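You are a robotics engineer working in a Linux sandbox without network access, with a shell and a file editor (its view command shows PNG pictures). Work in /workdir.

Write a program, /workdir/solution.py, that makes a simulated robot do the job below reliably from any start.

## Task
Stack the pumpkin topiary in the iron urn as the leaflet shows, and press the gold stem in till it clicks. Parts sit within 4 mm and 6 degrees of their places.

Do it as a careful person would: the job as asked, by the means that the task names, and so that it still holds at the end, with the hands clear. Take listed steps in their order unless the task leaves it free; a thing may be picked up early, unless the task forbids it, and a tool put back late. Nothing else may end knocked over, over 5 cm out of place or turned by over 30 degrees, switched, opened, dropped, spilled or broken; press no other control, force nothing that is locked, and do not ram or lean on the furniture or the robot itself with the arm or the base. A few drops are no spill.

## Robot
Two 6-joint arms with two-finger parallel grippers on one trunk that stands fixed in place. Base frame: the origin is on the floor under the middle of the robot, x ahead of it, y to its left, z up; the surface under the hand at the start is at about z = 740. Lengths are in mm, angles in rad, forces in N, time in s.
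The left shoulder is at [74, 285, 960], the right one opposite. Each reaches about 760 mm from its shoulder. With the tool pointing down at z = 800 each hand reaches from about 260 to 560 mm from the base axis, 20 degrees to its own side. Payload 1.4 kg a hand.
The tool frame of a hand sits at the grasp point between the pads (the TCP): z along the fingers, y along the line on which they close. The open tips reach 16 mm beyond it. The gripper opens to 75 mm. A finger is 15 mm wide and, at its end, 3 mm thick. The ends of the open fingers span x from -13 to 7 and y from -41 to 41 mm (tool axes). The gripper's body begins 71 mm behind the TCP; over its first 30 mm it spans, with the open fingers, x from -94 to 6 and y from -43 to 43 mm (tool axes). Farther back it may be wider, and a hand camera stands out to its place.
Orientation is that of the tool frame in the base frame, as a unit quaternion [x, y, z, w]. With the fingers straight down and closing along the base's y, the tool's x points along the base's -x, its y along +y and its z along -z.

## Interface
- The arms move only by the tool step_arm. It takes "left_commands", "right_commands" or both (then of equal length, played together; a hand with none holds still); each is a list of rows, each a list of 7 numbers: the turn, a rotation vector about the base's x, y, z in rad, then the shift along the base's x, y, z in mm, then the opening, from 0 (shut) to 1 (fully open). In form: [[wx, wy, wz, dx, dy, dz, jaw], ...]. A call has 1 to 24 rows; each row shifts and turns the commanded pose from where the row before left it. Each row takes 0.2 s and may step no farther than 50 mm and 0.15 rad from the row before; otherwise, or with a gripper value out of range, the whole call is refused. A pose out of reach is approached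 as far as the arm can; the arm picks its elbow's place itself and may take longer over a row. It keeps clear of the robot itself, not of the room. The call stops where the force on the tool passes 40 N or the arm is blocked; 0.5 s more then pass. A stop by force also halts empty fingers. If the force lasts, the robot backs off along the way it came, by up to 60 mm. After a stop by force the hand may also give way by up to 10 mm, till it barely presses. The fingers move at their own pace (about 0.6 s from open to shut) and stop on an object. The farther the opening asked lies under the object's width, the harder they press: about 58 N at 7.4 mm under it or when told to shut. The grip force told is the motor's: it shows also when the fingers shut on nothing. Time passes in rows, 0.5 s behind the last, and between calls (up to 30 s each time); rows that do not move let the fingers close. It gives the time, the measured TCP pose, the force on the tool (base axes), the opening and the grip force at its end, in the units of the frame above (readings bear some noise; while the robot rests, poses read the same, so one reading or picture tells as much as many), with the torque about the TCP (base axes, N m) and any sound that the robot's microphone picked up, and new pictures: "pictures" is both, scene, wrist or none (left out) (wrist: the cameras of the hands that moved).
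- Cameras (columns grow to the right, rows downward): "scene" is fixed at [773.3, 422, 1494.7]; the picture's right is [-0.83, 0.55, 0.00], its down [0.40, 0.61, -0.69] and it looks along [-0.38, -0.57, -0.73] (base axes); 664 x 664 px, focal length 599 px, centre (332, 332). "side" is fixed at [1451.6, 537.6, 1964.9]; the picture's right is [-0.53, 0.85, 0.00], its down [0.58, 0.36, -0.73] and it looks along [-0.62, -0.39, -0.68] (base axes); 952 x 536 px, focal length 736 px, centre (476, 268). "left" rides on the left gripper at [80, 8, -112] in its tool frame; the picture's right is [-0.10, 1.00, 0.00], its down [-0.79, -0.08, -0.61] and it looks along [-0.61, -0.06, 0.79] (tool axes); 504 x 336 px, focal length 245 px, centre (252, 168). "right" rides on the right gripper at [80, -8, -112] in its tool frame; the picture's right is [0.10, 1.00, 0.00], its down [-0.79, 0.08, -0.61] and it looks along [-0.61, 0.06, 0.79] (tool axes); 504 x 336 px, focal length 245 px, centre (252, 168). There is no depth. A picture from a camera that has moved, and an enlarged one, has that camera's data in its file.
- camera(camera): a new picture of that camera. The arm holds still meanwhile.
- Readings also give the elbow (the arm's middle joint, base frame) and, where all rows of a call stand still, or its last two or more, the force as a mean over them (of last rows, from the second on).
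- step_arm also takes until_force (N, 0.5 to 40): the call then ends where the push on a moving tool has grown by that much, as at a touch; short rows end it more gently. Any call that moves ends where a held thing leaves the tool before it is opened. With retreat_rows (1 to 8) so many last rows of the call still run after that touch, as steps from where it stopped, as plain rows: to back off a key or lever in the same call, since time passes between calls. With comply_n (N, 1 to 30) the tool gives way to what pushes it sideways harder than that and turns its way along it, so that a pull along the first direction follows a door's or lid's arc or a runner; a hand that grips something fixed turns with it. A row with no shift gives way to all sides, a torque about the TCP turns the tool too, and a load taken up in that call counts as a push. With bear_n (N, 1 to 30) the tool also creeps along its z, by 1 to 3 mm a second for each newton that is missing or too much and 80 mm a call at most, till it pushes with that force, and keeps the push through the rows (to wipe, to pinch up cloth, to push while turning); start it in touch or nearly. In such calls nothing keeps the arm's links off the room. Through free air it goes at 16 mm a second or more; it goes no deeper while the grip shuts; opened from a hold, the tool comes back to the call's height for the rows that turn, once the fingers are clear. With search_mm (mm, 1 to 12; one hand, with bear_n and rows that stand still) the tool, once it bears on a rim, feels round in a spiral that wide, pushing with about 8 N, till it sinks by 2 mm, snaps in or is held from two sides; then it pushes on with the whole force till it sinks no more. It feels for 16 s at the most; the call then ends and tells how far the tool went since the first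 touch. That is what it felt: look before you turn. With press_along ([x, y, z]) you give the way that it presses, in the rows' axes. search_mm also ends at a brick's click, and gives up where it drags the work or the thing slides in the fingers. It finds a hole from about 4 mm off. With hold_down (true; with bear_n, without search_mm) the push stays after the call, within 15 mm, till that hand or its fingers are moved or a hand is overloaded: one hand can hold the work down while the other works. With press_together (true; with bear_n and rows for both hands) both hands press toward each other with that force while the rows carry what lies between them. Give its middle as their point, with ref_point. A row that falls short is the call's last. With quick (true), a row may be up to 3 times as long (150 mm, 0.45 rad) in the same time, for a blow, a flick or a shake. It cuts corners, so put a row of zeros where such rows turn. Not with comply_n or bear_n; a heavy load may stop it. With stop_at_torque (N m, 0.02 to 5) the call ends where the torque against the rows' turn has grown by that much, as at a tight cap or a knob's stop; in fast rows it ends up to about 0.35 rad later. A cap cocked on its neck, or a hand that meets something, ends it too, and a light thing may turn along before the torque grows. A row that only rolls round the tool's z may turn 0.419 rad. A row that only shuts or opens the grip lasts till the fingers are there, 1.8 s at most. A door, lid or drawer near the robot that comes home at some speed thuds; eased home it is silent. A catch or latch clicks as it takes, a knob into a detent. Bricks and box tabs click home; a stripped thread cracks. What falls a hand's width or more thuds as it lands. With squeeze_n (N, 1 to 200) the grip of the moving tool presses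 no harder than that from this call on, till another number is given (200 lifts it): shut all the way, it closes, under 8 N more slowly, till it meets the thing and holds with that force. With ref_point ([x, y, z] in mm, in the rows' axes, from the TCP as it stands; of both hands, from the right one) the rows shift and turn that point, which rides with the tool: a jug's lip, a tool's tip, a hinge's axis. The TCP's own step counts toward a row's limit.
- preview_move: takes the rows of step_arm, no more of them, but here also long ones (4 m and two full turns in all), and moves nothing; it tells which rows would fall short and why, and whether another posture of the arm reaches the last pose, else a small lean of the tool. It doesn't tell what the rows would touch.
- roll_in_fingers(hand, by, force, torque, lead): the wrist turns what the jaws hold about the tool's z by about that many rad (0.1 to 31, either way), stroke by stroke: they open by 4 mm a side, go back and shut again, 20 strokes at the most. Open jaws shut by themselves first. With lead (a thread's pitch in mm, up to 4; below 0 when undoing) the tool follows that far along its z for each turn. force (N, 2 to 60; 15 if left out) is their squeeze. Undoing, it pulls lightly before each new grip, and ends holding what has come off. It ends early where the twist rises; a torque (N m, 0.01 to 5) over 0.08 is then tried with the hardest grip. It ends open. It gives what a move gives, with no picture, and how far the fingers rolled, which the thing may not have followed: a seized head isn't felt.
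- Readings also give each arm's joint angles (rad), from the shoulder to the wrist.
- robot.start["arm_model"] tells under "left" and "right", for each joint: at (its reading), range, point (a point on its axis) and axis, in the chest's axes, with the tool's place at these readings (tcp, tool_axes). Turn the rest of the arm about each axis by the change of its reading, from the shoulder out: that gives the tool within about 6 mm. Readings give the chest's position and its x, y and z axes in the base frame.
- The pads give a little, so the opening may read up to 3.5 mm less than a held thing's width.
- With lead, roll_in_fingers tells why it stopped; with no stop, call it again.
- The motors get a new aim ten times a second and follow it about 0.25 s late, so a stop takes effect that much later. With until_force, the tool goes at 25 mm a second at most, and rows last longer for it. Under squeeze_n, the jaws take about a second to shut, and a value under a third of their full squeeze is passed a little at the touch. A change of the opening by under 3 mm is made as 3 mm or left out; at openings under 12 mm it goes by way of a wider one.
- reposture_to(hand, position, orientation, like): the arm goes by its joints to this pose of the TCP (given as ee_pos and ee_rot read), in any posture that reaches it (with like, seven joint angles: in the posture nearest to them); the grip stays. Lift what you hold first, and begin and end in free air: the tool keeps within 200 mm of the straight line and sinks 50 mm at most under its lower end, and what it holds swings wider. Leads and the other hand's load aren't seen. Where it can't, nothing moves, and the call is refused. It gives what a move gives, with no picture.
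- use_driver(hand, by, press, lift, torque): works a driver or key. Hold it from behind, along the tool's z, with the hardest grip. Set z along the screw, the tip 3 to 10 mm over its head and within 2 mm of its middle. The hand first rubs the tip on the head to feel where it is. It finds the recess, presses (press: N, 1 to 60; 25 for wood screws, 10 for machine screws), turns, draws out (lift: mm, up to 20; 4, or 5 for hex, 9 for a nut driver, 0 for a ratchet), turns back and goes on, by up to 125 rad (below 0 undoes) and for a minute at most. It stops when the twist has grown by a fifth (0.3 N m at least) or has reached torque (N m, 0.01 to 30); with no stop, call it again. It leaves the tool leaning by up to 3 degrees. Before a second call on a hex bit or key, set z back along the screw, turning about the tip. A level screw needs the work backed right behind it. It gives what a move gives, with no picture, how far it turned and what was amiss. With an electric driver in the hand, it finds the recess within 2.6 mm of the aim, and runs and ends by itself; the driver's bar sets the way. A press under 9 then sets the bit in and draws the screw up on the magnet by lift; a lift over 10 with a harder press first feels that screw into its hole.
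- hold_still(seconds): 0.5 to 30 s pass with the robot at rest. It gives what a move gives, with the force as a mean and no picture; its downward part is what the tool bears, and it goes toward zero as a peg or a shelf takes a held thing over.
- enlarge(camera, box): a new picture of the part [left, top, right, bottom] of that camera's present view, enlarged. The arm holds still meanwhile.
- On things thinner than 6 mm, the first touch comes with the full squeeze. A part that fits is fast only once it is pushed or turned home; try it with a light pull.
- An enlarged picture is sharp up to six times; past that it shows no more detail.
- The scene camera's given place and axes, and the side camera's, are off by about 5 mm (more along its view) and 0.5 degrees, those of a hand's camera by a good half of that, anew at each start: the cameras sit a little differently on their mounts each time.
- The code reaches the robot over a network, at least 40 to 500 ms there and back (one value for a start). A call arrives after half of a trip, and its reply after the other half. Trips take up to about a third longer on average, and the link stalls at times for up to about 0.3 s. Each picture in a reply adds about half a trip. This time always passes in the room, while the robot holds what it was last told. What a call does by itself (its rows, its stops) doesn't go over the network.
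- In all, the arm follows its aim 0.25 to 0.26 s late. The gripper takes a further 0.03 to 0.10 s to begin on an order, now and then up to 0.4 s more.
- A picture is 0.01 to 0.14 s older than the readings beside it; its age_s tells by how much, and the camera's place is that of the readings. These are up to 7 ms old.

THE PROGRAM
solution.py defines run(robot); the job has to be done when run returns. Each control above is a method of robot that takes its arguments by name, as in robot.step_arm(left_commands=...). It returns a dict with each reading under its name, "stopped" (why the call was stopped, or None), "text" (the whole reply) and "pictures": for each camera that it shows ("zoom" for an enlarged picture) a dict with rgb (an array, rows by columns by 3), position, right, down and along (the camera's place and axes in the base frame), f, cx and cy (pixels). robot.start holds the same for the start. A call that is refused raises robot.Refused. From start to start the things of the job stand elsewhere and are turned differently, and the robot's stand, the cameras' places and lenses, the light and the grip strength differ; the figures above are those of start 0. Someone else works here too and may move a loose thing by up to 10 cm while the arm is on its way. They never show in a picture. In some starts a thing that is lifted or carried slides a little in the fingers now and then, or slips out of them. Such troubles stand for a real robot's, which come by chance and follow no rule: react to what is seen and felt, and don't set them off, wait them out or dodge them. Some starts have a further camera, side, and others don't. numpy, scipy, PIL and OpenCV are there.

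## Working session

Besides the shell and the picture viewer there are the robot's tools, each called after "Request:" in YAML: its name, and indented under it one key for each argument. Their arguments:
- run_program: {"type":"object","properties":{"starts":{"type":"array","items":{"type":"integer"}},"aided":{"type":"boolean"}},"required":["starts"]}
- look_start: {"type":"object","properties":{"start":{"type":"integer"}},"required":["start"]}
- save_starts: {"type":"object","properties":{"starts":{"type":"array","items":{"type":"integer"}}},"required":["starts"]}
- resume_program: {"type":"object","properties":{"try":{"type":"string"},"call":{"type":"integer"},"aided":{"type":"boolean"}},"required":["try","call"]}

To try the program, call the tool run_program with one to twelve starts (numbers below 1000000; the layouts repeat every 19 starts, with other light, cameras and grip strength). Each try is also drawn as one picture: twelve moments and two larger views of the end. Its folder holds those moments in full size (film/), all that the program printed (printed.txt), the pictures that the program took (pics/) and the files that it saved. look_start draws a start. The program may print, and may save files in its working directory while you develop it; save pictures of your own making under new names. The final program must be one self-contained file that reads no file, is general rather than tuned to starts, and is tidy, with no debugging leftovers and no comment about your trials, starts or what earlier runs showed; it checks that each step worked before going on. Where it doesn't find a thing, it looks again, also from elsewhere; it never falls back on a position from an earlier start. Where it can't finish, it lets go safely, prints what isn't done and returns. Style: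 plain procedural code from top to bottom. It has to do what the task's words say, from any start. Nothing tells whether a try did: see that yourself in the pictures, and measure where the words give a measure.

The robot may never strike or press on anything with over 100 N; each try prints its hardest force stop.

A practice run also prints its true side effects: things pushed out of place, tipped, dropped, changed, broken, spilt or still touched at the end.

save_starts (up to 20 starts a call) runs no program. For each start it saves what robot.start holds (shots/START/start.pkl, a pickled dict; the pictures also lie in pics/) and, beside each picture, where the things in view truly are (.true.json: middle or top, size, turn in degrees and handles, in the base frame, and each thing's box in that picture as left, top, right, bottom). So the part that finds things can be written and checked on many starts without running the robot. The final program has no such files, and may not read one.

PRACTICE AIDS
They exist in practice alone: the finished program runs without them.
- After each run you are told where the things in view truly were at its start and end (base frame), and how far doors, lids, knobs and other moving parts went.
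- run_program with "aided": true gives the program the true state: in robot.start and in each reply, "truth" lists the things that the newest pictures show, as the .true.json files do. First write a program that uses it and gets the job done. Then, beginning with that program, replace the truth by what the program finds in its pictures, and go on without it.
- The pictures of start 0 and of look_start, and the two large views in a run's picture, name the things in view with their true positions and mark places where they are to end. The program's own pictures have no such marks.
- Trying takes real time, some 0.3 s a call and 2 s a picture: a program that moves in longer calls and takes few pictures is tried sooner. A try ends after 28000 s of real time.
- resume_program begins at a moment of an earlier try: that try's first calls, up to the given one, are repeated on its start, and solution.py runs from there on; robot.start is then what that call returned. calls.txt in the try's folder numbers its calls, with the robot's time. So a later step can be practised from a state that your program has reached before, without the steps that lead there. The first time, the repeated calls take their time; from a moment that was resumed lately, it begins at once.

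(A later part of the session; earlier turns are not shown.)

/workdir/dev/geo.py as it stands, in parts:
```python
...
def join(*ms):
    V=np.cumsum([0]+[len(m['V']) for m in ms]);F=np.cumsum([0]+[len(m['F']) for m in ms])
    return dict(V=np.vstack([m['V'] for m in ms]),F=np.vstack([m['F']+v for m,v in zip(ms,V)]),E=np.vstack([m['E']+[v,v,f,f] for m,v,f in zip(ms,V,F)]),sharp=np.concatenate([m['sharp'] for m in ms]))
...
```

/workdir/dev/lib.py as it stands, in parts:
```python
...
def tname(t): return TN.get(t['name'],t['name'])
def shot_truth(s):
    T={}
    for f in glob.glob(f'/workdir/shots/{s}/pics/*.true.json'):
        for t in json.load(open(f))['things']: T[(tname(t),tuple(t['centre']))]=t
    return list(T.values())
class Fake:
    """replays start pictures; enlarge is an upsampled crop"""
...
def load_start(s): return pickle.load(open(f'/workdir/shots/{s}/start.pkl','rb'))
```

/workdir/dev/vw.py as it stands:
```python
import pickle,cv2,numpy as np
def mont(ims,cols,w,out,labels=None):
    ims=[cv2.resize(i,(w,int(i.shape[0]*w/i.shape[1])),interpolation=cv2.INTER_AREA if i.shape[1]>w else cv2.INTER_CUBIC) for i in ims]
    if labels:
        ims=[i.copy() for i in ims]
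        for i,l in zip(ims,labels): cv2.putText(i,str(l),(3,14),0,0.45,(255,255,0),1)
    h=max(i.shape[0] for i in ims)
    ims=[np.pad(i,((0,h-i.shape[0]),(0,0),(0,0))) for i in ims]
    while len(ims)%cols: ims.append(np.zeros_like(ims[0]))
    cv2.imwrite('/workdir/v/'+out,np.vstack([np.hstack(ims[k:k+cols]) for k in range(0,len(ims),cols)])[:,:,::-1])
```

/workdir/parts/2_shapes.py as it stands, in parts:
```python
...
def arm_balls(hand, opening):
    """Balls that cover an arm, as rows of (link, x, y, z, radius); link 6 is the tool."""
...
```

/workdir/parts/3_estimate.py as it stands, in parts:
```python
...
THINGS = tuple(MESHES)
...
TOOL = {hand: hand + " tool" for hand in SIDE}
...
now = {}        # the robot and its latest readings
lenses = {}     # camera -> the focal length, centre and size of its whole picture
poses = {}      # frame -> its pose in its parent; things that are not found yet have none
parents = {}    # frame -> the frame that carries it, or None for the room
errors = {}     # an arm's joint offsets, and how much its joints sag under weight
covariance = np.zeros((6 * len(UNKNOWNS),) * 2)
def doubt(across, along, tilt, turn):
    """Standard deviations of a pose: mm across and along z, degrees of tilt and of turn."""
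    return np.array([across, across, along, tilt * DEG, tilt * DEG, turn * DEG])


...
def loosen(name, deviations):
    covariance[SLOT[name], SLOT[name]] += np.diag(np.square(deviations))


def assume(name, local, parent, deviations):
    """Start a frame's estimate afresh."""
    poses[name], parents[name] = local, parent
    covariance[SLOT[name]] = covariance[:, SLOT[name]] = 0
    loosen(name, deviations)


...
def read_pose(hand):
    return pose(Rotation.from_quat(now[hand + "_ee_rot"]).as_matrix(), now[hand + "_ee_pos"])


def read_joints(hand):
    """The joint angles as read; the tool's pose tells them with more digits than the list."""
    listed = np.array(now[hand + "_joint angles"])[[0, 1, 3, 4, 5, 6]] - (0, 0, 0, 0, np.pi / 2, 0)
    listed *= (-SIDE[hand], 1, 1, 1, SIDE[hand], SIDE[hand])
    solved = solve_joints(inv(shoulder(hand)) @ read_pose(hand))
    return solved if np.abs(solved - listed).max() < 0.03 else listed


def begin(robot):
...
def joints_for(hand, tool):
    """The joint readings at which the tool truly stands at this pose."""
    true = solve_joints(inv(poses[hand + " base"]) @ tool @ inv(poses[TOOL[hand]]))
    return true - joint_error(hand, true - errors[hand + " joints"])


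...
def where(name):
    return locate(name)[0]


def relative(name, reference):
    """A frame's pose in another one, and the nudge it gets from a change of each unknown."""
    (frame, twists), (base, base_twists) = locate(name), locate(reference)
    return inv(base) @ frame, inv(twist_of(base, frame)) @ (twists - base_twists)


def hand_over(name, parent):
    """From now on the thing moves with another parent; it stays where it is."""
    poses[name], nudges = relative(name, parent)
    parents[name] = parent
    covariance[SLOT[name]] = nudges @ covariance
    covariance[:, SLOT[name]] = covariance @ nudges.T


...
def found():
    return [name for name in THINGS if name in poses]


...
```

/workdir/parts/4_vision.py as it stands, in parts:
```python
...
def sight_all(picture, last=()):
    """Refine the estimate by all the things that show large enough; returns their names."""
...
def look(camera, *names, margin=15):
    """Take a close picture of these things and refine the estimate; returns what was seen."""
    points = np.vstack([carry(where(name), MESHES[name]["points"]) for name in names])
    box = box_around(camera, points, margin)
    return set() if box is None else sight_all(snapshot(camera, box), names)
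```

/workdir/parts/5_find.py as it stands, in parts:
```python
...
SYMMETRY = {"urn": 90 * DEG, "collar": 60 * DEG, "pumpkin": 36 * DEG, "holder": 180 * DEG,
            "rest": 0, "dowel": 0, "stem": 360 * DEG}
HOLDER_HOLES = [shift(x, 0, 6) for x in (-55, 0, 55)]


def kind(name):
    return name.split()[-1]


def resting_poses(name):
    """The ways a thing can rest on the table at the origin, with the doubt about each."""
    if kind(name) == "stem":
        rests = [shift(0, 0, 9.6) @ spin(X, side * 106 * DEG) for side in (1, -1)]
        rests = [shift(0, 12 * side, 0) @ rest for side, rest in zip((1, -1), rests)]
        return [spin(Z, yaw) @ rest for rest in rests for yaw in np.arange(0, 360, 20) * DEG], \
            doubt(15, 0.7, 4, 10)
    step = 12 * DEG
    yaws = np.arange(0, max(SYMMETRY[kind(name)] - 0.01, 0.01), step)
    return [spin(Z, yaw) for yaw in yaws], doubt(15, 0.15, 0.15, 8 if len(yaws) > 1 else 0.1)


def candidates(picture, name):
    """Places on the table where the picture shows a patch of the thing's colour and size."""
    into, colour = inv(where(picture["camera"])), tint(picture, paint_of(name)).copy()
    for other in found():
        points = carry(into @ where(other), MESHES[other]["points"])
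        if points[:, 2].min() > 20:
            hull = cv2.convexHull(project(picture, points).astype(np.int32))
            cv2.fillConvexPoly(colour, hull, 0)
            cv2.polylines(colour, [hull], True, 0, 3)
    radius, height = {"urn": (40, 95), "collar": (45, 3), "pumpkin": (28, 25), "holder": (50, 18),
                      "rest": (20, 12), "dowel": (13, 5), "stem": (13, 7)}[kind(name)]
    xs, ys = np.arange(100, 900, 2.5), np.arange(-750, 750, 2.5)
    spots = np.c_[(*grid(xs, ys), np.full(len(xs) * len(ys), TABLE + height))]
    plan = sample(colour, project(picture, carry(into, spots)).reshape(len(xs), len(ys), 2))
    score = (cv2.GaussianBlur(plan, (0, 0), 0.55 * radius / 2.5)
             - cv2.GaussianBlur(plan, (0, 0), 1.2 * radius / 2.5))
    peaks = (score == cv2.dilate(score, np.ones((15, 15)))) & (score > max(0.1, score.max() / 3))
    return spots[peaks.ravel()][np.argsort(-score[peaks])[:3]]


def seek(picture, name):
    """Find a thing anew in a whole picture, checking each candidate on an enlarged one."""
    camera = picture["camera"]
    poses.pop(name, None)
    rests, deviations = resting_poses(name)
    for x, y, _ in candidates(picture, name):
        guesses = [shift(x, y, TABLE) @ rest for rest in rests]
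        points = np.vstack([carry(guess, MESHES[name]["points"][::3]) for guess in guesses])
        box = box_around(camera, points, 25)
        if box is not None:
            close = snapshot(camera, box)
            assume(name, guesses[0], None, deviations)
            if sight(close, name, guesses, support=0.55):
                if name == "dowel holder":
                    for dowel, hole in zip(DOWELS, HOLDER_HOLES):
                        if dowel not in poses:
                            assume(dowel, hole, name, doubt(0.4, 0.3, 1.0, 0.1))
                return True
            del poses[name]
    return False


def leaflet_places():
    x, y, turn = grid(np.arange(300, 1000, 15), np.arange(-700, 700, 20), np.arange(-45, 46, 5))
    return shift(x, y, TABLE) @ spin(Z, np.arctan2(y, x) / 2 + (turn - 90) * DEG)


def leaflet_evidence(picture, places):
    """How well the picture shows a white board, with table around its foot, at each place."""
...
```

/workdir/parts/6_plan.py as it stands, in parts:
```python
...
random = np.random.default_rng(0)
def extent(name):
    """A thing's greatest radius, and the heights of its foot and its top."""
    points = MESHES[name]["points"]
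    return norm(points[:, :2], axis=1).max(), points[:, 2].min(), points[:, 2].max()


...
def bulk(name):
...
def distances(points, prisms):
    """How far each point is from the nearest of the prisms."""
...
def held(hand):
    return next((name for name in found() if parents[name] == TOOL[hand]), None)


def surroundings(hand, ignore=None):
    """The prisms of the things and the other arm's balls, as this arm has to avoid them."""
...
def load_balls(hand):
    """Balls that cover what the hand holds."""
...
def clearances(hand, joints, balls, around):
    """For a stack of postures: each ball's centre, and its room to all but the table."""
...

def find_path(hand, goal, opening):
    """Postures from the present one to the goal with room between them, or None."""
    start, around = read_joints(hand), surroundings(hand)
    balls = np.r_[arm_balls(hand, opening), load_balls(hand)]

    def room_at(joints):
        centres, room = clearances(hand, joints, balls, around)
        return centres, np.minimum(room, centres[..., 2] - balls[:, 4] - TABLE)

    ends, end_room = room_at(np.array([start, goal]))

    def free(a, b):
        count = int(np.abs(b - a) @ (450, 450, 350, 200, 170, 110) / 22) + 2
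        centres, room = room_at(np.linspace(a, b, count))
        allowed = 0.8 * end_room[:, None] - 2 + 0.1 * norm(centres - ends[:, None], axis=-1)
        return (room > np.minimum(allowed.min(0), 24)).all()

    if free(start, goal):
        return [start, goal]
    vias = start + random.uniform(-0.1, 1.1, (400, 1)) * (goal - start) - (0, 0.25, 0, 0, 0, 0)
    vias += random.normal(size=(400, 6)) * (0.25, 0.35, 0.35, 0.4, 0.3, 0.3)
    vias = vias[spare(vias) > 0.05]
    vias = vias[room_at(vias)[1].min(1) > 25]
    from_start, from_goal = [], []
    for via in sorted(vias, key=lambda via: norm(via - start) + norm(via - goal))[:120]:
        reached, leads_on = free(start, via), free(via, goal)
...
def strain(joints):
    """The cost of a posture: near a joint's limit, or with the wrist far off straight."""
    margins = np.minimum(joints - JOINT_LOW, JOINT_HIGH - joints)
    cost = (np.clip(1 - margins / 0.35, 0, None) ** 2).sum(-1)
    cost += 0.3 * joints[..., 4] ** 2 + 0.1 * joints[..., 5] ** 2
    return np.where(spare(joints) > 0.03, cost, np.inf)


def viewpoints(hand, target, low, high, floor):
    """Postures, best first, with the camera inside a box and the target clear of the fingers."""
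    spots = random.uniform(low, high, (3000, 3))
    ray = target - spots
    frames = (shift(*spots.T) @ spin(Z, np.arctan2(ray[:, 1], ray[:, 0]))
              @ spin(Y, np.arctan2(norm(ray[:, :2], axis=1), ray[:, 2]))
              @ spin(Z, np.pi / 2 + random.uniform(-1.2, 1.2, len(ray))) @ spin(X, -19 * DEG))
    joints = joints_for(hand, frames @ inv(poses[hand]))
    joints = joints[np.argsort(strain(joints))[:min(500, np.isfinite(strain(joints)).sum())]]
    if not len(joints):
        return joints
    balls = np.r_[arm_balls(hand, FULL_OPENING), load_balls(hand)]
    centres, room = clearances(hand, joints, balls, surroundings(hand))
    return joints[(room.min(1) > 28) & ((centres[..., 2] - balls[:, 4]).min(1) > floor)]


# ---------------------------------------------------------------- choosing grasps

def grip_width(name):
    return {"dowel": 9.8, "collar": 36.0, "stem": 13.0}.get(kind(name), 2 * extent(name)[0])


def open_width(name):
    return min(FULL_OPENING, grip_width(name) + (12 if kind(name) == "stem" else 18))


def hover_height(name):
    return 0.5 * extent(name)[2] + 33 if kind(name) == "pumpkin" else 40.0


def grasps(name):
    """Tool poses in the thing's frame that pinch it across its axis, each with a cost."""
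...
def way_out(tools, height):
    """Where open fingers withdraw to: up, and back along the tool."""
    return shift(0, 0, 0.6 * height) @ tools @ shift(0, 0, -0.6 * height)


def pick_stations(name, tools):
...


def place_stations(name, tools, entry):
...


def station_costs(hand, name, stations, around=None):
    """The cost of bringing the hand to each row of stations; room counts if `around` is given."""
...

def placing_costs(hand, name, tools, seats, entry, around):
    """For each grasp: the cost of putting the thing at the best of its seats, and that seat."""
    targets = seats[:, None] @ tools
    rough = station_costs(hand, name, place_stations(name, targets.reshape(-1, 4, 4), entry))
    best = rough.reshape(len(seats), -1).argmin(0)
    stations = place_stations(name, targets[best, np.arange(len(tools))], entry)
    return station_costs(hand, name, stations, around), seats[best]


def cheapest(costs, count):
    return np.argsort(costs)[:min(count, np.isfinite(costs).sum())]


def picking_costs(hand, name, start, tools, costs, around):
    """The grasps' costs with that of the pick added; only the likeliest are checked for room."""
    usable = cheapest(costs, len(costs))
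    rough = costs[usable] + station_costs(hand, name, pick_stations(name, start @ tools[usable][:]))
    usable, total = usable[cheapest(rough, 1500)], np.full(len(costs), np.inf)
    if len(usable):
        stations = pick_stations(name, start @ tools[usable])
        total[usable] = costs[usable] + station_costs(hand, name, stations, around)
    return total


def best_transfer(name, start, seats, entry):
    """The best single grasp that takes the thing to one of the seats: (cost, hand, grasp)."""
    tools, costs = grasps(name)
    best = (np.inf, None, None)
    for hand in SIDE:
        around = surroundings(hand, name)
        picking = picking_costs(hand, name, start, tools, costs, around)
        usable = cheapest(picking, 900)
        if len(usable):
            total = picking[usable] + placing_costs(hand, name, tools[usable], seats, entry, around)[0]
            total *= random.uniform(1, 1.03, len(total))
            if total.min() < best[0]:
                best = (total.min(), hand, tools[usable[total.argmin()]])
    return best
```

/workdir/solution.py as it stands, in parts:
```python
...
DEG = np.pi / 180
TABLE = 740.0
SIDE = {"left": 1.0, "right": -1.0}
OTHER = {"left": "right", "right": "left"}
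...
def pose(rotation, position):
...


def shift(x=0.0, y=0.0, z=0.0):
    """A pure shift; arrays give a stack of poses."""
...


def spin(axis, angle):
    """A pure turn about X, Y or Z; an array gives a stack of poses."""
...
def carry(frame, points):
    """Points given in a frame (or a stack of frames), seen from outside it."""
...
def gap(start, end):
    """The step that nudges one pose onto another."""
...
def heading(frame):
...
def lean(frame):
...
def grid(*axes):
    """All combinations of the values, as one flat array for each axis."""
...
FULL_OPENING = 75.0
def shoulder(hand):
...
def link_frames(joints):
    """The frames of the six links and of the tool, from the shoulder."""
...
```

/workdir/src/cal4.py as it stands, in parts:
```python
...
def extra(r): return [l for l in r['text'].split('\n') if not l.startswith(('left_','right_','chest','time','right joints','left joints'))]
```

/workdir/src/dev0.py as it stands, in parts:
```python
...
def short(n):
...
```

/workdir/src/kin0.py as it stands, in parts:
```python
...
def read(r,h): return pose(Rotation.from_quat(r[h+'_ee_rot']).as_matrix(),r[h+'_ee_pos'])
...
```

```bash
cd /workdir; df -h . | tail -1; python - <<'E'
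s=open('parts/3_estimate.py').read()
s=s.replace('''    return [name for name in THINGS if name in poses]
''','''    return [name for name in THINGS if name in poses and parents[name] in (None, *poses)]
''')
open('parts/3_estimate.py','w').write(s)

s=open('parts/5_find.py').read()
a=s.index("def resting_poses");b=s.index("def candidates")
s=s[:a]+'''def attitudes(name):
    """The ways a thing rests on a table at the origin, and the turn after which each repeats."""
    if kind(name) == "stem":
        return [(shift(0, 11 * side, 9.6) @ spin(X, side * 105.5 * DEG) @ spin(Z, side * 30 * DEG),
                 360 * DEG) for side in (1, -1)]
    if kind(name) == "dowel":
        return [(shift(0, 23.5, 4.9) @ spin(X, 90 * DEG), 180 * DEG)]
    return [(np.eye(4), SYMMETRY[kind(name)])]


def resting_poses(name):
    """Poses near enough to any way that the thing may rest, and the doubt about each."""
    small = kind(name) in ("stem", "dowel")
    rests = [spin(Z, yaw) @ attitude for attitude, period in attitudes(name)
             for yaw in np.arange(0, max(period - 0.01, 0.01), (20 if small else 12) * DEG)]
    if kind(name) == "stem":
        return rests, doubt(15, 0.7, 6, 10)
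    return rests, doubt(15, 0.15, 0.15, 8 if len(rests) > 1 else 0.1)


'''+s[b:]
s=s.replace('''                if name == "dowel holder":
                    for dowel, hole in zip(DOWELS, HOLDER_HOLES):
                        if dowel not in poses:
                            assume(dowel, hole, name, doubt(0.4, 0.3, 1.0, 0.1))
''','')
s=s.replace('''"rest": 0, "dowel": 0, "stem": 360 * DEG}''','''"rest": 0, "dowel": 0, "stem": 180 * DEG}''')
s=s.replace('''HOLDER_HOLES = [shift(x, 0, 6) for x in (-55, 0, 55)]
''','')
open('parts/5_find.py','w').write(s)

s=open('parts/6_plan.py').read()
s=s.replace('''def find_path(hand, goal, opening):
    """Postures from the present one to the goal with room between them, or None."""''','''def find_path(hand, goal, direct):
    """Postures from the present one to the goal with room between them, or None."""''')
s=s.replace("balls = np.r_[arm_balls(hand, opening), load_balls(hand)]\n\n    def room_at","balls = np.r_[arm_balls(hand, now[hand + \"_opening\"]), load_balls(hand)]\n\n    def room_at")
s=s.replace("    if free(start, goal):","    if direct and free(start, goal):")
a=s.index("def viewpoints");b=s.index("# ---------------------------------------------------------------- choosing grasps")
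s=s[:a]+'''def viewpoints(hand, target, keep_off):
    """High postures on the arm's own side, best first, from which its camera sees the target."""
    spots = random.uniform((120, 60, 960), (520, 620, 1280), (5000, 3)) * (1, SIDE[hand], 1)
    ray = target - spots
    frames = (shift(*spots.T) @ spin(Z, np.arctan2(ray[:, 1], ray[:, 0]))
              @ spin(Y, np.arctan2(norm(ray[:, :2], axis=1), ray[:, 2]))
              @ spin(Z, np.pi / 2 + random.uniform(-1.2, 1.2, len(ray))) @ spin(X, -19 * DEG))
    joints = joints_for(hand, frames @ inv(poses[hand]))
    balls = np.r_[arm_balls(hand, FULL_OPENING), load_balls(hand)]
    costs = (strain(joints) + norm(ray, axis=1) / 250 + np.abs(ray[:, 2] + 120) / 300
             + np.maximum(0, 250 + SIDE[hand] * ray[:, 1]) / 100)
    joints = joints[cheapest(costs, 900)]
    if len(joints):
        centres, room = clearances(hand, joints, balls, surroundings(hand))
        aside = norm(centres[..., :2] - target[:2], axis=-1) - balls[:, 4]
        joints = joints[(room.min(1) > 28) & (aside.min(1) > keep_off)
                        & ((centres[..., 2] - balls[:, 4]).min(1) > TABLE + 130)]
    return joints


'''+s[b:]
s=s.replace('''def cheapest(costs, count):
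    return np.argsort(costs)[:min(count, np.isfinite(costs).sum())]


''','')
s=s.replace('''def viewpoints(''','''def cheapest(costs, count):
    return np.argsort(costs)[:min(count, np.isfinite(costs).sum())]


def viewpoints(''')
a=s.index("def placing_costs")
s=s[:a]+'''def placing_costs(hand, name, tools, seats, entry, around):
    """For each grasp: the cost of putting the thing at the best of the seats, and that seat."""
    frames, penalties = seats
    targets = frames[:, None] @ tools
    rough = station_costs(hand, name, place_stations(name, targets.reshape(-1, 4, 4), entry))
    best = (rough.reshape(len(frames), -1) + penalties[:, None]).argmin(0)
    stations = place_stations(name, targets[best, np.arange(len(tools))], entry)
    return station_costs(hand, name, stations, around) + penalties[best], frames[best]


def picking_costs(hand, name, start, tools, costs, around):
    """The grasps' costs with that of the pick added; only the likeliest are checked for room."""
    rough = costs + station_costs(hand, name, pick_stations(name, start @ tools))
    usable, total = cheapest(rough, 1500), np.full(len(costs), np.inf)
    if len(usable):
        stations = pick_stations(name, start @ tools[usable])
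        total[usable] = costs[usable] + station_costs(hand, name, stations, around)
    return total


def seats_at(name, frame, lax=False):
    """The poses that the leaflet allows at a place, and if lax slightly worse ones; with costs."""
    yaws = np.arange(0, 359 * DEG, SYMMETRY[kind(name)] or 20 * DEG)
    exact = frame @ spin(Z, yaws)
    if not lax:
        return exact, np.zeros(len(exact))
    yaw, toward = grid(yaws, np.arange(0, 360, 45) * DEG)
    tilted = frame @ spin(Z, toward) @ spin(Y, 3 * DEG) @ spin(Z, yaw - toward)
    turned = frame @ spin(Z, np.arange(7, 360, 15) * DEG)
    return np.r_[exact, tilted, turned], np.repeat([0, 2, 6], [len(exact), len(tilted), len(turned)])


def free_spots(name, count):
    """Poses at which the thing could rest on a free part of the table, among the others."""
    spots = random.uniform(now["area"].min_bound, now["area"].max_bound, (30 * count, 2))
    inside = (np.c_[spots, np.ones(len(spots))] @ now["area"].equations.T < 0).all(1)
    spots = np.c_[spots, np.full(len(spots), TABLE + 10)][inside]
    others = [piece for other in found() if other != name for piece in bulk(other)]
    spots = spots[distances(spots, others) > max(extent(name)[0], 25) + 20][:count]
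    return (shift(spots[:, 0], spots[:, 1], TABLE) @ spin(Z, random.uniform(0, 2 * np.pi, len(spots)))
            @ attitudes(name)[0][0])


def best_transfer(name, seats, entry):
    """The best single grasp that takes the thing to a seat, as (cost, hand, grasp, None)."""
    tools, costs = grasps(name)
    plans = [(np.inf, None, None, None)]
    for hand in SIDE:
        around = surroundings(hand, name)
        picking = picking_costs(hand, name, where(name), tools, costs, around)
        usable = cheapest(picking, 900)
        if len(usable):
            total = picking[usable] + placing_costs(hand, name, tools[usable], seats, entry, around)[0]
            total += random.uniform(0, 0.05, len(total))
            plans.append((total.min(), hand, tools[usable[total.argmin()]], None))
    return min(plans, key=lambda plan: plan[0])


def best_detour(name, seats, entry):
    """The best way to lay the thing down for a better grasp, as (cost, hand, grasp, spot)."""
    tools, costs = grasps(name)
    spots = free_spots(name, 160)
    onward, plans = np.full(len(spots), np.inf), [(np.inf, None, None, None)]
    for hand in SIDE:
        around = surroundings(hand, name)
        placing = costs + placing_costs(hand, name, tools, seats, entry, around)[0]
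        usable = random.permutation(cheapest(placing, 1200))[:250]
        for i, spot in enumerate(spots if len(usable) else ()):
            total = picking_costs(hand, name, spot, tools[usable], placing[usable], around)
            onward[i] = min(onward[i], total.min())
    for hand in SIDE:
        around = surroundings(hand, name)
        picking = picking_costs(hand, name, where(name), tools, 0.1 * costs, around)
        usable = cheapest(picking, 200)
        for i in cheapest(onward, 40 if len(usable) else 0):
            there = (spots[i:i + 1], np.zeros(1))
            total = picking[usable] + placing_costs(hand, name, tools[usable], there, 0, around)[0]
            plans.append((onward[i] + total.min() / 2 + 0.8, hand, tools[usable[total.argmin()]], spots[i]))
    return min(plans, key=lambda plan: plan[0])


def best_plan(name, place, entry):
    """The next move that brings the thing toward its place; its cost is infinite if there is none."""
    plan = best_transfer(name, seats_at(name, place), entry)
    for planner, lax, limit in ((best_detour, False, 2.5), (best_transfer, True, 4), (best_detour, True, 9)):
        if plan[0] > limit:
            plan = min(plan, planner(name, seats_at(name, place, lax), entry), key=lambda plan: plan[0])
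    return plan
'''
open('parts/6_plan.py','w').write(s)
E
cat > parts/7_move.py <<'E'
# ---------------------------------------------------------------- moving

STILL = np.zeros(6)
SQUEEZE = 40.0


def send(hand, steps, **options):
    """Move the commanded pose by these steps; False if the arm was stopped or fell short."""
    rows = []
    for step in steps:
        count = int(max(norm(step[:3]) / 48, norm(step[3:]) / 0.145)) + 1
        row = np.r_[step[3:] / count, step[:3] / count, now[hand + " jaw"] / FULL_OPENING]
        rows += [row.tolist()] * count
    for first in range(0, len(rows), 24):
        commands = {hand + "_commands": rows[first:first + 24]}
        reply = take_readings(now["robot"].step_arm(**commands, **options))
        now["clicked"] = now["clicked"] or "click" in reply["text"]
        if reply["stopped"] or "out of reach" in reply["text"]:
            return False
    return True


def set_jaw(hand, opening, **options):
    if abs(opening - now[hand + " jaw"]) > 1 or options:
        now[hand + " jaw"] = opening
        send(hand, [STILL] * 4, **options)


def travel(hand, goal):
    """Bring the arm to a posture along a free path, starting and stopping gently."""
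    for direct in (True, False, False):
        path = find_path(hand, goal, direct) if np.isfinite(goal).all() else None
        if path is None:
            continue
        tools = [read_pose(hand)]
        for start, end in zip(path, path[1:]):
            probe = link_frames(np.linspace(start, end, 9))[:, 6]
            steps = np.array([gap(a, b) for a, b in zip(probe, probe[1:])])
            count = 8 * max(norm(steps[:, :3], axis=1).max() / 26, norm(steps[:, 3:], axis=1).max() / 0.09)
            share = (1 - np.cos(np.linspace(0, np.pi, int(count) + 3)[1:, None])) / 2
            tools += list(shoulder(hand) @ link_frames(start + share * (end - start))[:, 6])
        if send(hand, [gap(a, b) for a, b in zip(tools, tools[1:])] + [STILL]):
            return True
        if now["stopped"]:
            break
    return False


def step_to(hand, tool):
    """The step from the arm's reading to where the tool truly stands at this pose, or None."""
    joints = joints_for(hand, tool)
    if np.isfinite(joints).all():
        return gap(read_pose(hand), shoulder(hand) @ link_frames(joints)[6])
    return None


def reach(hand, tool, tolerance=0.7):
    """Move the tool straight to a pose nearby, and make up for friction and sag."""
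    step, pushed = step_to(hand, tool), np.zeros(6)
    if step is None:
        return False
    count = int(max(norm(step[:3]) / 9, norm(step[3:]) / 0.05)) + 1
    if not send(hand, [step / count] * count + [STILL]):
        return False
    for _ in range(5):
        step = step_to(hand, tool)
        if norm(step[:3]) < tolerance and norm(step[3:]) < tolerance * DEG:
            return True
        if norm((pushed + step)[:3]) > 12 + tolerance:
            break
        pushed += step
        if not send(hand, [step]):
            return False
    step = step_to(hand, tool)
    if norm(pushed[:3]) > 7 and pushed[:3] @ step[:3] > 0.7 * norm(pushed[:3]):
        send(hand, [-0.6 * pushed])
    return norm(step[:3]) < 2 + tolerance


def holding(hand):
    """Whether the fingers stand apart by about the width of what they took."""
    name = held(hand)
    return name is not None and 0.6 < now[hand + "_opening"] / grip_width(name) < 1.35


def height_over(name, seat):
    return (inv(seat) @ where(name))[2, 3]


def lower(hand, name, seat, entry, firm=False):
    """Let a held thing down a seat's axis till it bears; returns how far the arm was pushed back."""
    pushed, total = 0.0, np.zeros(6)
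    upright = pose(np.eye(3), seat[:3, 3])
    for _ in range(60):
        height = height_over(name, upright)
        entered = height < entry - 2.5
        if firm and entered:
            done = now["clicked"] or pushed > 75 or now[hand + "_ft_force"][Z] > 33
        else:
            done = pushed > (13 if entered and height > 2 else 7)
        if done or height < -6 or not holding(hand):
            break
        stride = 5.0 if entered or height > entry + 7 else 2.0
        aside = step_to(hand, shift(0, 0, height) @ seat @ inv(poses[name]))
        down = step_to(hand, shift(0, 0, -stride) @ where(TOOL[hand]))
        if aside is None or down is None:
            break
        step, before = down + (0.6 if entered else 1.0) * aside, read_pose(hand)
        if not send(hand, [step / 2] * 2):
            return np.zeros(6)
        total += step - gap(before, read_pose(hand))
        pushed = -total[Z]
    return total


def ease_off(hand, pushed):
    """Take back a push, all but what friction holds."""
    if norm(pushed[:3]) > 3:
        count = int(norm(pushed[:3]) / 8) + 1
        send(hand, [-pushed * (1 - 3 / norm(pushed[:3])) / count] * count)


def let_go(hand, name, parent):
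    """Open the fingers and withdraw them from a thing, which now belongs to its parent."""
    hand_over(name, parent)
    set_jaw(hand, open_width(name))
    reach(hand, way_out(where(TOOL[hand]), hover_height(name)), 3)
E
cat > parts/8_job.py <<'E'
# ---------------------------------------------------------------- the job

# The leaflet's steps: each part, and the height of its place over the urn's foot.
STACK = (("dowel", 79.5), ("red collar", 98), ("orange pumpkin", 112),
         ("dowel", 145.5), ("yellow collar", 164), ("white pumpkin", 178),
         ("dowel", 205.5), ("brown collar", 224), ("green pumpkin", 238), ("gold stem", 278))
ON_TABLE = ("red collar", "yellow collar", "orange pumpkin", "urn", "white pumpkin",
            "green pumpkin", "brown collar", "dowel holder", "stem rest", "gold stem")
TABLE_MIDDLE = np.array([450.0, 0.0, TABLE])


def fixed_cameras():
    return [camera for camera in lenses if camera not in SIDE]


def watch(hand, target, keep_off):
    """Bring an arm to a high posture on its own side, with its camera on the target."""
    return any(travel(hand, joints) for joints in viewpoints(hand, target, keep_off)[:5])


def stack_top():
    """The highest thing of the stack, and the middle of its top."""
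    names = ["urn"] + [name for name in found() if parents[name] == "urn"]
    tops = [carry(where(name), [(0, 0, extent(name)[2])])[0] for name in names]
    return max(zip(names, tops), key=lambda entry: entry[1][Z])


def rest(hand):
    """Take an arm out of the other one's way, to where it watches the stack."""
    target = stack_top()[1] if "urn" in poses else TABLE_MIDDLE
    return watch(hand, target, 190) or watch(hand, target, 110)


def search_for(names, cameras):
    """Seek these things in a whole picture of each camera; returns those still missing."""
    for camera in cameras:
        if any(name not in poses for name in names):
            picture = snapshot(camera)
            sight_all(picture)
            for name in names:
                if name not in poses:
                    seek(picture, name)
    return [name for name in names if name not in poses]


def search_around(names, rounds):
    """Go on seeking with the hands' cameras on ever other parts of the table."""
    for _ in range(rounds):
        for hand in SIDE:
            if any(name not in poses for name in names) and held(hand) is None:
                watch(hand, TABLE_MIDDLE + random.uniform((-220, -60, 0), (120, 400, 0)) * (1, SIDE[hand], 1), 0)
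                search_for(names, [hand, "scene"])
                rest(hand)
    return [name for name in names if name not in poses]


def find_again(name, cameras):
    """Seek a thing that isn't where it was; of the turns that look alike it keeps the nearest."""
    before = where(name) if name in found() else None
    poses.pop(name, None)
    if search_for([name], cameras + fixed_cameras()):
        return False
    if before is not None and kind(name) in ("urn", "holder"):
        period = SYMMETRY[kind(name)]
        turn = heading(before) - heading(poses[name])
        poses[name] = poses[name] @ spin(Z, period * np.round(turn / period))
    return True


def survey():
    """Find the things, and get to know the arms' errors by them."""
    pictures = {camera: snapshot(camera) for camera in lenses}
    for hand in SIDE:
        sight(pictures[hand], TOOL[hand])
    places = leaflet_places()
    evidence = sum(leaflet_evidence(picture, places) for picture in pictures.values())
    assume("leaflet", places[evidence.argmax()], None, doubt(1, 1, 1, 1))
    for name in ON_TABLE:
        seek(pictures["scene"], name)
    for hand in SIDE:
        sight_all(pictures[hand])
    for hand in SIDE:
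        rest(hand)
    for hand in SIDE:
        watch(hand, TABLE_MIDDLE + (-40, 170 * SIDE[hand], 0), 60)
        picture = snapshot(hand)
        sight(picture, TOOL[hand])
        sight_all(picture)
        for name in ON_TABLE:
            if name not in poses:
                seek(picture, name)
        rest(hand)
    search_for(ON_TABLE, list(lenses))
    search_around(ON_TABLE, 1)
    missing = search_around([name for name in ON_TABLE if name != "stem rest"], 4)
    for dowel, x in zip(DOWELS, (-55, 0, 55)):
        assume(dowel, shift(x, 0, 6), "dowel holder", doubt(0.4, 0.3, 1.0, 0.1))
    if not missing:
        now["area"] = ConvexHull([where(name)[:2, 3] for name in found()])
    return missing


def choose_front():
    """The urn's foot is square; count as its front the side that suits the stem best."""
    fronts = [poses["urn"] @ spin(Z, turn) for turn in (0, 90 * DEG)]
    costs = [best_transfer("gold stem", seats_at("gold stem", front @ shift(0, 0, STACK[-1][1])), 11)[0]
             for front in fronts]
    poses["urn"] = fronts[int(np.argmin(costs))]


def place_of(height):
    """A place on the stack: upright, over the middle of what is now its top."""
    urn, top = where("urn"), stack_top()[1]
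    return pose(urn[:3, :3], np.r_[top[:2], urn[Z, 3] + height])


def entry_of(name, height):
    """How far a part goes down from where it first meets the stack."""
    return stack_top()[1][Z] - place_of(height)[Z, 3] - extent(name)[1]


def pick(hand, name, grasp):
    """Come over a thing, check that it is still there, grip it and lift it."""
    set_jaw(hand, open_width(name))
    hover = shift(0, 0, hover_height(name))
    if not travel(hand, joints_for(hand, hover @ where(name) @ grasp)):
        return False
    group = [name] + ["dowel holder"] * (parents[name] == "dowel holder")
    if not look(hand, *group) & set(group) and not sight_all(snapshot(hand)) & set(group):
        find_again(group[-1], [hand])
        return False
    for share in (1, 0.45):
        if not reach(hand, shift(0, 0, share * hover_height(name)) @ where(name) @ grasp, 2):
            return False
    if not look(hand, name) & set(group) or not reach(hand, where(name) @ grasp):
        reach(hand, hover @ where(name) @ grasp, 3)
        return False
    support = parents[name]
    set_jaw(hand, 0, squeeze_n=60 if kind(name) == "stem" else SQUEEZE)
    send(hand, [STILL] * 3)
    hand_over(name, TOOL[hand])
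    if not holding(hand):
        let_go(hand, name, support)
        loosen(name, doubt(4, 1, 1, 6))
        return False
    grip = grasp[:3, 3] + grasp[:3, 2] * 8
    poses[name][Y, 3] -= carry(poses[name], [grip])[0, Y]
    loosen(name, doubt(0.7, 0.7, 2, 2))
    if support:
        loosen(support, doubt(1, 0, 0, 1))
    reach(hand, hover @ where(TOOL[hand]), 3)
    return holding(hand)


def lay_down(hand, name, spot):
    """Put what the hand holds on the table."""
    tool = spot @ inv(poses[name])
    if not travel(hand, joints_for(hand, shift(0, 0, 30) @ tool)) or not holding(hand):
        return False
    loosen(name, doubt(1.5, 1.5, 3, 3))
    look(hand, name)
    reach(hand, shift(0, 0, 8) @ spot @ inv(poses[name]), 2)
    ease_off(hand, lower(hand, name, spot, -9))
    if not holding(hand):
        return False
    let_go(hand, name, None)
    settled = pose(spot[:3, :3], np.r_[poses[name][:2, 3], spot[Z, 3]])
    assume(name, settled, None, resting_poses(name)[1] * (0.3, 0.3, 1, 1, 1, 1))
    look(hand, name)
    return True


def put_aside(hand):
    """Free a hand of what it holds, on the handiest free spot; forget what it has lost."""
    name = held(hand)
    send(hand, [STILL] * 4)
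    for _ in range(3):
        if holding(hand):
            spots = free_spots(name, 400)
            seats = (spots, norm(spots[:, :3, 3] - where(name)[:3, 3], axis=1) / 300)
            cost, spot = placing_costs(hand, name, inv(poses[name])[None], seats, 0, surroundings(hand))
            if np.isfinite(cost[0]) and lay_down(hand, name, spot[0]):
                return
    if not holding(hand):
        del poses[name]
        set_jaw(hand, FULL_OPENING)


def line_up(hand, name, height):
    """Hold a part just over its place, by what the cameras show; returns its seat, or None."""
    base, entry = stack_top()[0], entry_of(name, height)
    for clearance in (14, 14, 5):
        seats = seats_at(name, place_of(height), lax=True)
        nearness = [norm(gap(where(name), frame)[3:]) for frame in seats[0]]
        seats = (seats[0], seats[1] + 0.3 * np.array(nearness))
        cost, seat = placing_costs(hand, name, inv(poses[name])[None], seats, entry, surroundings(hand, base))
        if not np.isfinite(cost[0]):
            return None
        turn = inv(place_of(height)) @ seat[0]
        tool = shift(0, 0, entry + clearance) @ seat[0] @ inv(poses[name])
        step = gap(where(TOOL[hand]), tool)
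        if norm(step[:3]) + 150 * norm(step[3:]) > 30:
            travel(hand, joints_for(hand, tool))
        if not holding(hand) or not reach(hand, tool, 1.5 if clearance > 5 else 0.7):
            return None
        loosen(name, doubt(1.5, 1.5, 3, 3) if clearance > 5 else doubt(0.4, 0.4, 0.8, 0.8))
        views = [look(camera, name, base) for camera in (hand, OTHER[hand], "scene")]
        if not any(name in view for view in views):
            return None
        if not any(base in view or "urn" in view for view in views):
            find_again("urn", [OTHER[hand]])
            return None
    return place_of(height) @ turn


def insert(hand, name, height):
    """Set a held part on the stack; if it doesn't go down all the way, lift it and aim anew."""
    stem = kind(name) == "stem"
    for _ in range(4):
        if not holding(hand) or "urn" not in poses:
            break
        loosen(stack_top()[0], doubt(0.4, 0, 0.3, 0.3))
        seat, entry = line_up(hand, name, height), entry_of(name, height)
        if seat is None or not reach(hand, shift(0, 0, entry + 3.5) @ seat @ inv(poses[name]), 0.45):
            continue
        now["clicked"] = False
        pushed = lower(hand, name, seat, entry, firm=stem)
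        ease_off(hand, pushed)
        if holding(hand) and (now["clicked"] if stem else height_over(name, seat) < 2.5):
            let_go(hand, name, "urn")
            poses[name][Z, 3] = height
            loosen(name, doubt(0.5, 1.0, 1.5, 2))
            return True
        reach(hand, shift(0, 0, entry + 12 - height_over(name, seat)) @ where(TOOL[hand]), 3)
    return False


def sits_well(name, height):
    frame = relative(name, "urn")[0]
    return norm(frame[:3, 3] - (0, 0, height)) < 3 and lean(frame) < 5 * DEG


def add_part(name, height):
    """Bring one part to its place, and see that it sits there."""
    for _ in range(9):
        for lost in [thing for thing in ("urn", "dowel holder", name) if thing not in poses]:
            if not find_again(lost, list(SIDE)) and search_around([lost], 3):
                return False
        cost, hand, grasp, spot = best_plan(name, place_of(height), entry_of(name, height))
        if not np.isfinite(cost):
            for hand in SIDE:
                rest(hand)
                sight_all(snapshot(hand))
            continue
        inserted = pick(hand, name, grasp) and (
            insert(hand, name, height) if spot is None else lay_down(hand, name, spot) and False)
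        if held(hand):
            put_aside(hand)
        if held(hand):
            return False
        seen = set().union(*(look(camera, name) for camera in SIDE)) if inserted else set()
        rest(hand)
        if inserted:
            if name not in seen and not any(name in look(camera, name) for camera in lenses):
                del poses[name]
            elif sits_well(name, height):
                return True
    return False


def handiest_dowel(height):
    loose = [name for name in DOWELS if name in found() and parents[name] != "urn"]
    seats = seats_at("dowel", place_of(height))
    return min(loose, key=lambda name: best_transfer(name, seats, entry_of(name, height))[0])


def run(robot):
    begin(robot)
    now.update({hand + " jaw": FULL_OPENING for hand in SIDE}, clicked=False)
    missing = survey()
    if missing:
        print("Not done: nothing is stacked, as these were not found:", ", ".join(missing))
        return
    choose_front()
    for number, (part, height) in enumerate(STACK):
        name = handiest_dowel(height) if part == "dowel" else part
        if not add_part(name, height):
            print("Not done:", ", ".join(part for part, _ in STACK[number:]))
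            return
    print("The topiary is stacked and the stem has clicked in.")
E
cat > dev/hooks.py <<'E'


# ================= development hooks =================
import pickle, time, functools, traceback
np.set_printoptions(precision=2, suppress=True, linewidth=220)
OUT = open('out.txt', 'w'); STATES = []; DEPTH = [0]; CALLS = [0]; TRUTH = {}
def say(*a): print('%6.1f' % now.get('time', 0), '  ' * DEPTH[0], *a, file=OUT, flush=True)
def brief(x):
    if isinstance(x, np.ndarray):
        if x.shape == (4, 4): return 'P%s/%.0f/%.0f' % (x[:3, 3].round(1), np.degrees(lean(x)), np.degrees(heading(x)))
        return str(x) if x.size < 8 else 'arr%s' % (x.shape,)
    if isinstance(x, (tuple, list)): return '(' + ', '.join(brief(y) for y in x[:10]) + ')'
    if isinstance(x, set): return '{' + ','.join(sorted(n[:3] + n.split()[-1][:1] for n in x)) + '}'
    if isinstance(x, dict): return x.get('camera', 'dict')
    if isinstance(x, float): return '%.2f' % x
    return str(x)
def trace(fn, enter=False, extra=None, skip=lambda r: False):
    f = globals()[fn]
    def g(*a, **k):
        if enter: say('>', fn, *[brief(x) for x in a]); DEPTH[0] += 1
        t = time.process_time()
        try: r = f(*a, **k)
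        finally: DEPTH[0] -= enter
        if not skip(r): say('<' if enter else '-', fn, *([] if enter else [brief(x) for x in a]), '=', brief(r), extra(*a) if extra else '', '[%.1fs]' % (time.process_time() - t) if time.process_time() - t > 2 else '')
        return r
    globals()[fn] = g
TN = {'iron topiary urn': 'urn', 'red leaf collar': 'red collar', 'yellow leaf collar': 'yellow collar', 'brown leaf collar': 'brown collar', 'large orange stacking pumpkin': 'orange pumpkin', 'medium white stacking pumpkin': 'white pumpkin', 'small green stacking pumpkin': 'green pumpkin', 'topiary leaflet': 'leaflet'}
def middle(n):
    P = MESHES[n]['points']; c = (P.min(0) + P.max(0)) / 2 if kind(n) != 'stem' else np.array([2, 0, 13.3])
    return carry(where(n), [c])[0]
def err(n):
    if n not in found(): return '--'
    T = now.get('truth') or []; T = T['things'] if isinstance(T, dict) else T
    ts = [t for t in T if TN.get(t['name'], t['name']) == ('dowel' if n in DOWELS else n)]
    if not ts: return ''
    t = min(ts, key=lambda t: norm(t['centre'] - middle(n)))
    return 'e%s t%d/%d' % ((middle(n) - t['centre']).round(1), np.degrees(lean(where(n))), t['tilt'])
_take = take_readings
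def take_readings(reply):
    CALLS[0] += 1
    odd = [l for l in reply['text'].split('\n') if not l.startswith(('left_', 'right_', 'chest', 'time', 'left joints', 'right joints', 'truth')) and 'pictures' not in reply or False]
    odd = [l for l in reply['text'].split('\n') if any(w in l for w in ('reach', 'stop', 'sound', 'click', 'thud', 'hear', 'left the'))]
    if odd or reply.get('stopped'): say('!!', CALLS[0], reply.get('stopped'), odd)
    return _take(reply)
_snap = snapshot
def snapshot(camera, box=None):
    p = _snap(camera, box)
    STATES.append(dict(call=CALLS[0], camera=camera, f=p['f'], centre=p['centre'], now={k: v for k, v in now.items() if k not in ('robot', 'pictures', 'text', 'area')}, poses={k: v.copy() for k, v in poses.items()}, parents=dict(parents), errors={k: v.copy() for k, v in errors.items()}, lenses={k: dict(v) for k, v in lenses.items()}, cov=covariance[np.triu_indices(len(covariance))].copy()))
    say('pic', CALLS[0], camera, box); return p
_fit = fit_outline; FITS = []
def fit_outline(*a):
    r = _fit(*a)
    if r: FITS.append(r)
    return r
_sight = sight
def sight(picture, name, *a, **k):
    FITS.clear(); r = _sight(picture, name, *a, **k)
    if FITS:
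        f = max(FITS, key=lambda f: f['support'])
        say('    ', 'ok ' if r else 'NO ', name, 'sup %.2f col %.2f sur %.1f sh %.2f' % (f['support'], f['colour'], f['surprise'], f['share']), err(name) if name in MESHES else '')
    return r
def hinfo(hand, *a): return 'tcp %s F %s open %.1f' % (where(TOOL[hand])[:3, 3].round(1), now[hand + '_ft_force'], now[hand + '_opening'])
for fn in ('survey', 'add_part', 'pick', 'insert', 'line_up', 'lay_down', 'put_aside', 'find_again', 'search_around'): trace(fn, True)
for fn in ('best_transfer', 'best_detour', 'seek', 'watch', 'choose_front'): trace(fn)
trace('sits_well', extra=lambda n, h: brief(relative(n, 'urn')[0]))
trace('travel', extra=hinfo); trace('find_path', skip=lambda r: r is not None and len(r) == 2)
trace('reach', extra=lambda h, t, *a: 'miss %s' % (gap(where(TOOL[h]), t) * [1, 1, 1, 57, 57, 57]).round(1))
trace('lower', True, extra=lambda h, n, s, *a: hinfo(h) + ' off %s' % (gap(s, where(n)) * [1, 1, 1, 57, 57, 57]).round(1))
trace('set_jaw', extra=hinfo)
_send = send
def send(hand, steps, **k):
    r = _send(hand, steps, **k)
    if any(f.name == 'lower' for f in traceback.extract_stack()[-3:]): say(' step', (sum(steps) * [1, 1, 1, 57, 57, 57]).round(1), hinfo(hand))
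    return r
_run = run
def run(robot):
    try: _run(robot)
    except Exception: say(traceback.format_exc()); print(traceback.format_exc()[-600:])
    finally:
        say('errors', {k: np.degrees(v).round(1) for k, v in errors.items()}, 'cpu', time.process_time())
        with open('states.pkl', 'wb') as f: pickle.dump(STATES, f)
E
cat > mk.sh <<'E'
#!/bin/bash
cd /workdir; python - "$@" <<'P'
import glob,sys
s="\n\n".join(open(f).read().rstrip("\n")+"\n" for f in sorted(glob.glob('parts/[0-9]_*.py')))
for f in sys.argv[1:]: s+=open(f'dev/{f}.py').read()
open('solution.py','w').write(s)
P
E
chmod +x mk.sh; ./mk.sh hooks; python -c "import ast;ast.parse(open('solution.py').read())"; wc solution.py
cat > dev/p1.py <<'E'
exec(open('/workdir/dev/lib.py').read())
places=leaflet_places()
def setup(s,side=1):
    R=Fake(load_start(s));begin(R);pic=snapshot('scene');ev=leaflet_evidence(pic,places)
    assume('leaflet',places[ev.argmax()],None,doubt(1,1,1,1));d=0
    for t in shot_truth(s):
        n=tname(t);T=shift(*t['centre'][:2],t['foot_top_z'][0])@spin(Z,t['yaw']*DEG)
        if n=='dowel': n=DOWELS[d];d+=1
        if n=='gold stem': T=shift(*t['centre'][:2],740)@spin(Z,(t['yaw']+8)*DEG)@attitudes(n)[0][0]
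        if n!='leaflet': assume(n,T,None,doubt(1,1,1,1))
    now["area"] = ConvexHull([where(name)[:2, 3] for name in found()])
def setq(h,q):
    T=shoulder(h)@link_frames(q)[6];now[h+'_ee_pos']=T[:3,3];now[h+'_ee_rot']=Rotation.from_matrix(T[:3,:3]).as_quat()
    a=q*(-SIDE[h],1,1,1,SIDE[h],SIDE[h])+(0,0,0,0,np.pi/2,0);now[h+'_joint angles']=[a[0],a[1],0,*a[2:]]
PATHS=[]
def travel(h,q):
    p=find_path(h,q,True);PATHS.append(len(p) if p else 0)
    if p: setq(h,q)
    return bool(p)
if __name__=='__main__':
  for s in map(int,sys.argv[1:]):
    setup(s);out=[];t0=time.time();PATHS.clear()
    ok=[rest(h) for h in SIDE];print(s,ok,where('urn')[:2,3],[(where(h)[:3,3].round(),read_joints(h)) for h in SIDE])
    choose_front()
    for n,z in STACK:
        if n=='dowel': n=handiest_dowel(z)
        o=n[:3]
        for k in range(3):
            c,h,g,spot=best_plan(n,place_of(z),entry_of(n,z))
            o+=' %s%.1f/%d'%(h[0],c,np.degrees(np.arccos(-g[2,2]))) if h and c<99 else ' ----'
            if not c<99: break
            a=travel(h,joints_for(h,shift(0,0,hover_height(n))@where(n)@g));assume(n,inv(g),TOOL[h],doubt(1,1,1,1))
            e=entry_of(n,z) if spot is None else 16
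            seat=spot if spot is not None else placing_costs(h,n,g[None],seats_at(n,place_of(z),True),e,surroundings(h))[1][0]
            b=travel(h,joints_for(h,shift(0,0,e+14)@seat@g));assume(n,seat,None,doubt(1,1,1,1));setq(h,joints_for(h,way_out(seat@g,hover_height(n))))
            if spot is None: hand_over(n,'urn')
            c=rest(h);o+='' if a and b and c else ' PATH%d%d%d'%(a,b,c)
            if spot is None: break
        assume(n,shift(0,0,z),'urn',doubt(1,1,1,1));out.append(o)
    print('  %.0fs'%(time.time()-t0),' | '.join(out),''.join(map(str,PATHS)),flush=True)
E
(python dev/p1.py 0 1 2 3 4 5 6 7 8 9 > dev/o1.txt 2>&1 & python dev/p1.py 10 11 12 13 14 15 16 17 18 > dev/o2.txt 2>&1; wait); cat dev/o1.txt dev/o2.txt | sed 's/array//g'
```

```text
/dev/vda        252G  2.4G   79G   3% /
 1649  9891 76153 solution.py
0 [True, True] [346. -91.] [(([156., 212., 966.]), ([-0.9 , -0.7 ,  2.59,  0.35, -0.03, -0.12])), (([ 157., -392.,  960.]), ([-0.51, -0.62,  2.46,  1.19,  0.91,  1.42]))]
  8s fir l0.0/19 | red l0.0/27 | ora r0.0/29 | sec r0.4/4 | yel r0.1/40 | whi r0.3/11 | thi r2.1/25 | bro r0.0/32 | gre r0.1/24 | gol r1.2/90 22332232232342232342342232232333
1 [True, True] [424.  82.] [(([158., 322., 974.]), ([-0.59, -1.11,  2.71,  0.61,  0.05, -0.53])), (([ 180., -187.,  969.]), ([ 0.67, -0.49,  2.49,  0.25,  0.16, -0.09]))]
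  11s thi r0.0/25 | red l0.1/36 | ora r0.0/29 | fir r0.0/25 | yel l0.0/24 | whi l0.6/18 | sec r0.1/35 | bro l0.0/24 | gre l0.0/29 | gol r3.2/140 r1.6/75 32232232232232232332232332332332232
2 [True, True] [406.  93.] [(([191., 377., 965.]), ([ 0.24, -0.78,  2.57,  0.78, -0.76, -1.06])), (([ 170., -161.,  962.]), ([ 0.78, -0.44,  2.5 ,  0.18,  0.07, -0.19]))]
  10s fir l0.0/19 | red l0.0/27 | ora r0.0/24 | sec r0.0/29 | yel l0.0/19 | whi r0.0/29 | thi r0.1/35 | bro l0.0/27 | gre r0.1/36 | gol r1.0/90 22232242232232232232232232232232
3 [True, True] [632.   3.] [(([414., 274., 966.]), ([-0.17,  0.22,  1.87,  0.28, -0.5 , -0.52])), (([ 377., -256.,  973.]), ([0.21, 0.12, 1.96, 0.26, 0.43, 0.35]))]
  15s fir r0.1/45 | red l0.1/44 | ora r0.2/48 | sec r0.2/50 | yel l0.2/48 | whi r0.5/54 | thi l0.3/54 PATH101 | bro l2.6/52 | gre l1.3/55 | gol r2.4/125 r1.2/105 22232242232232232232302232342222232
4 [True, True] [317. 115.] [(([218., 373., 973.]), ([ 0.26,  0.01,  2.1 ,  1.19, -0.84, -0.96])), (([ 136., -179.,  999.]), ([ 1.05, -0.54,  2.39,  0.49, -0.05, -0.04]))]
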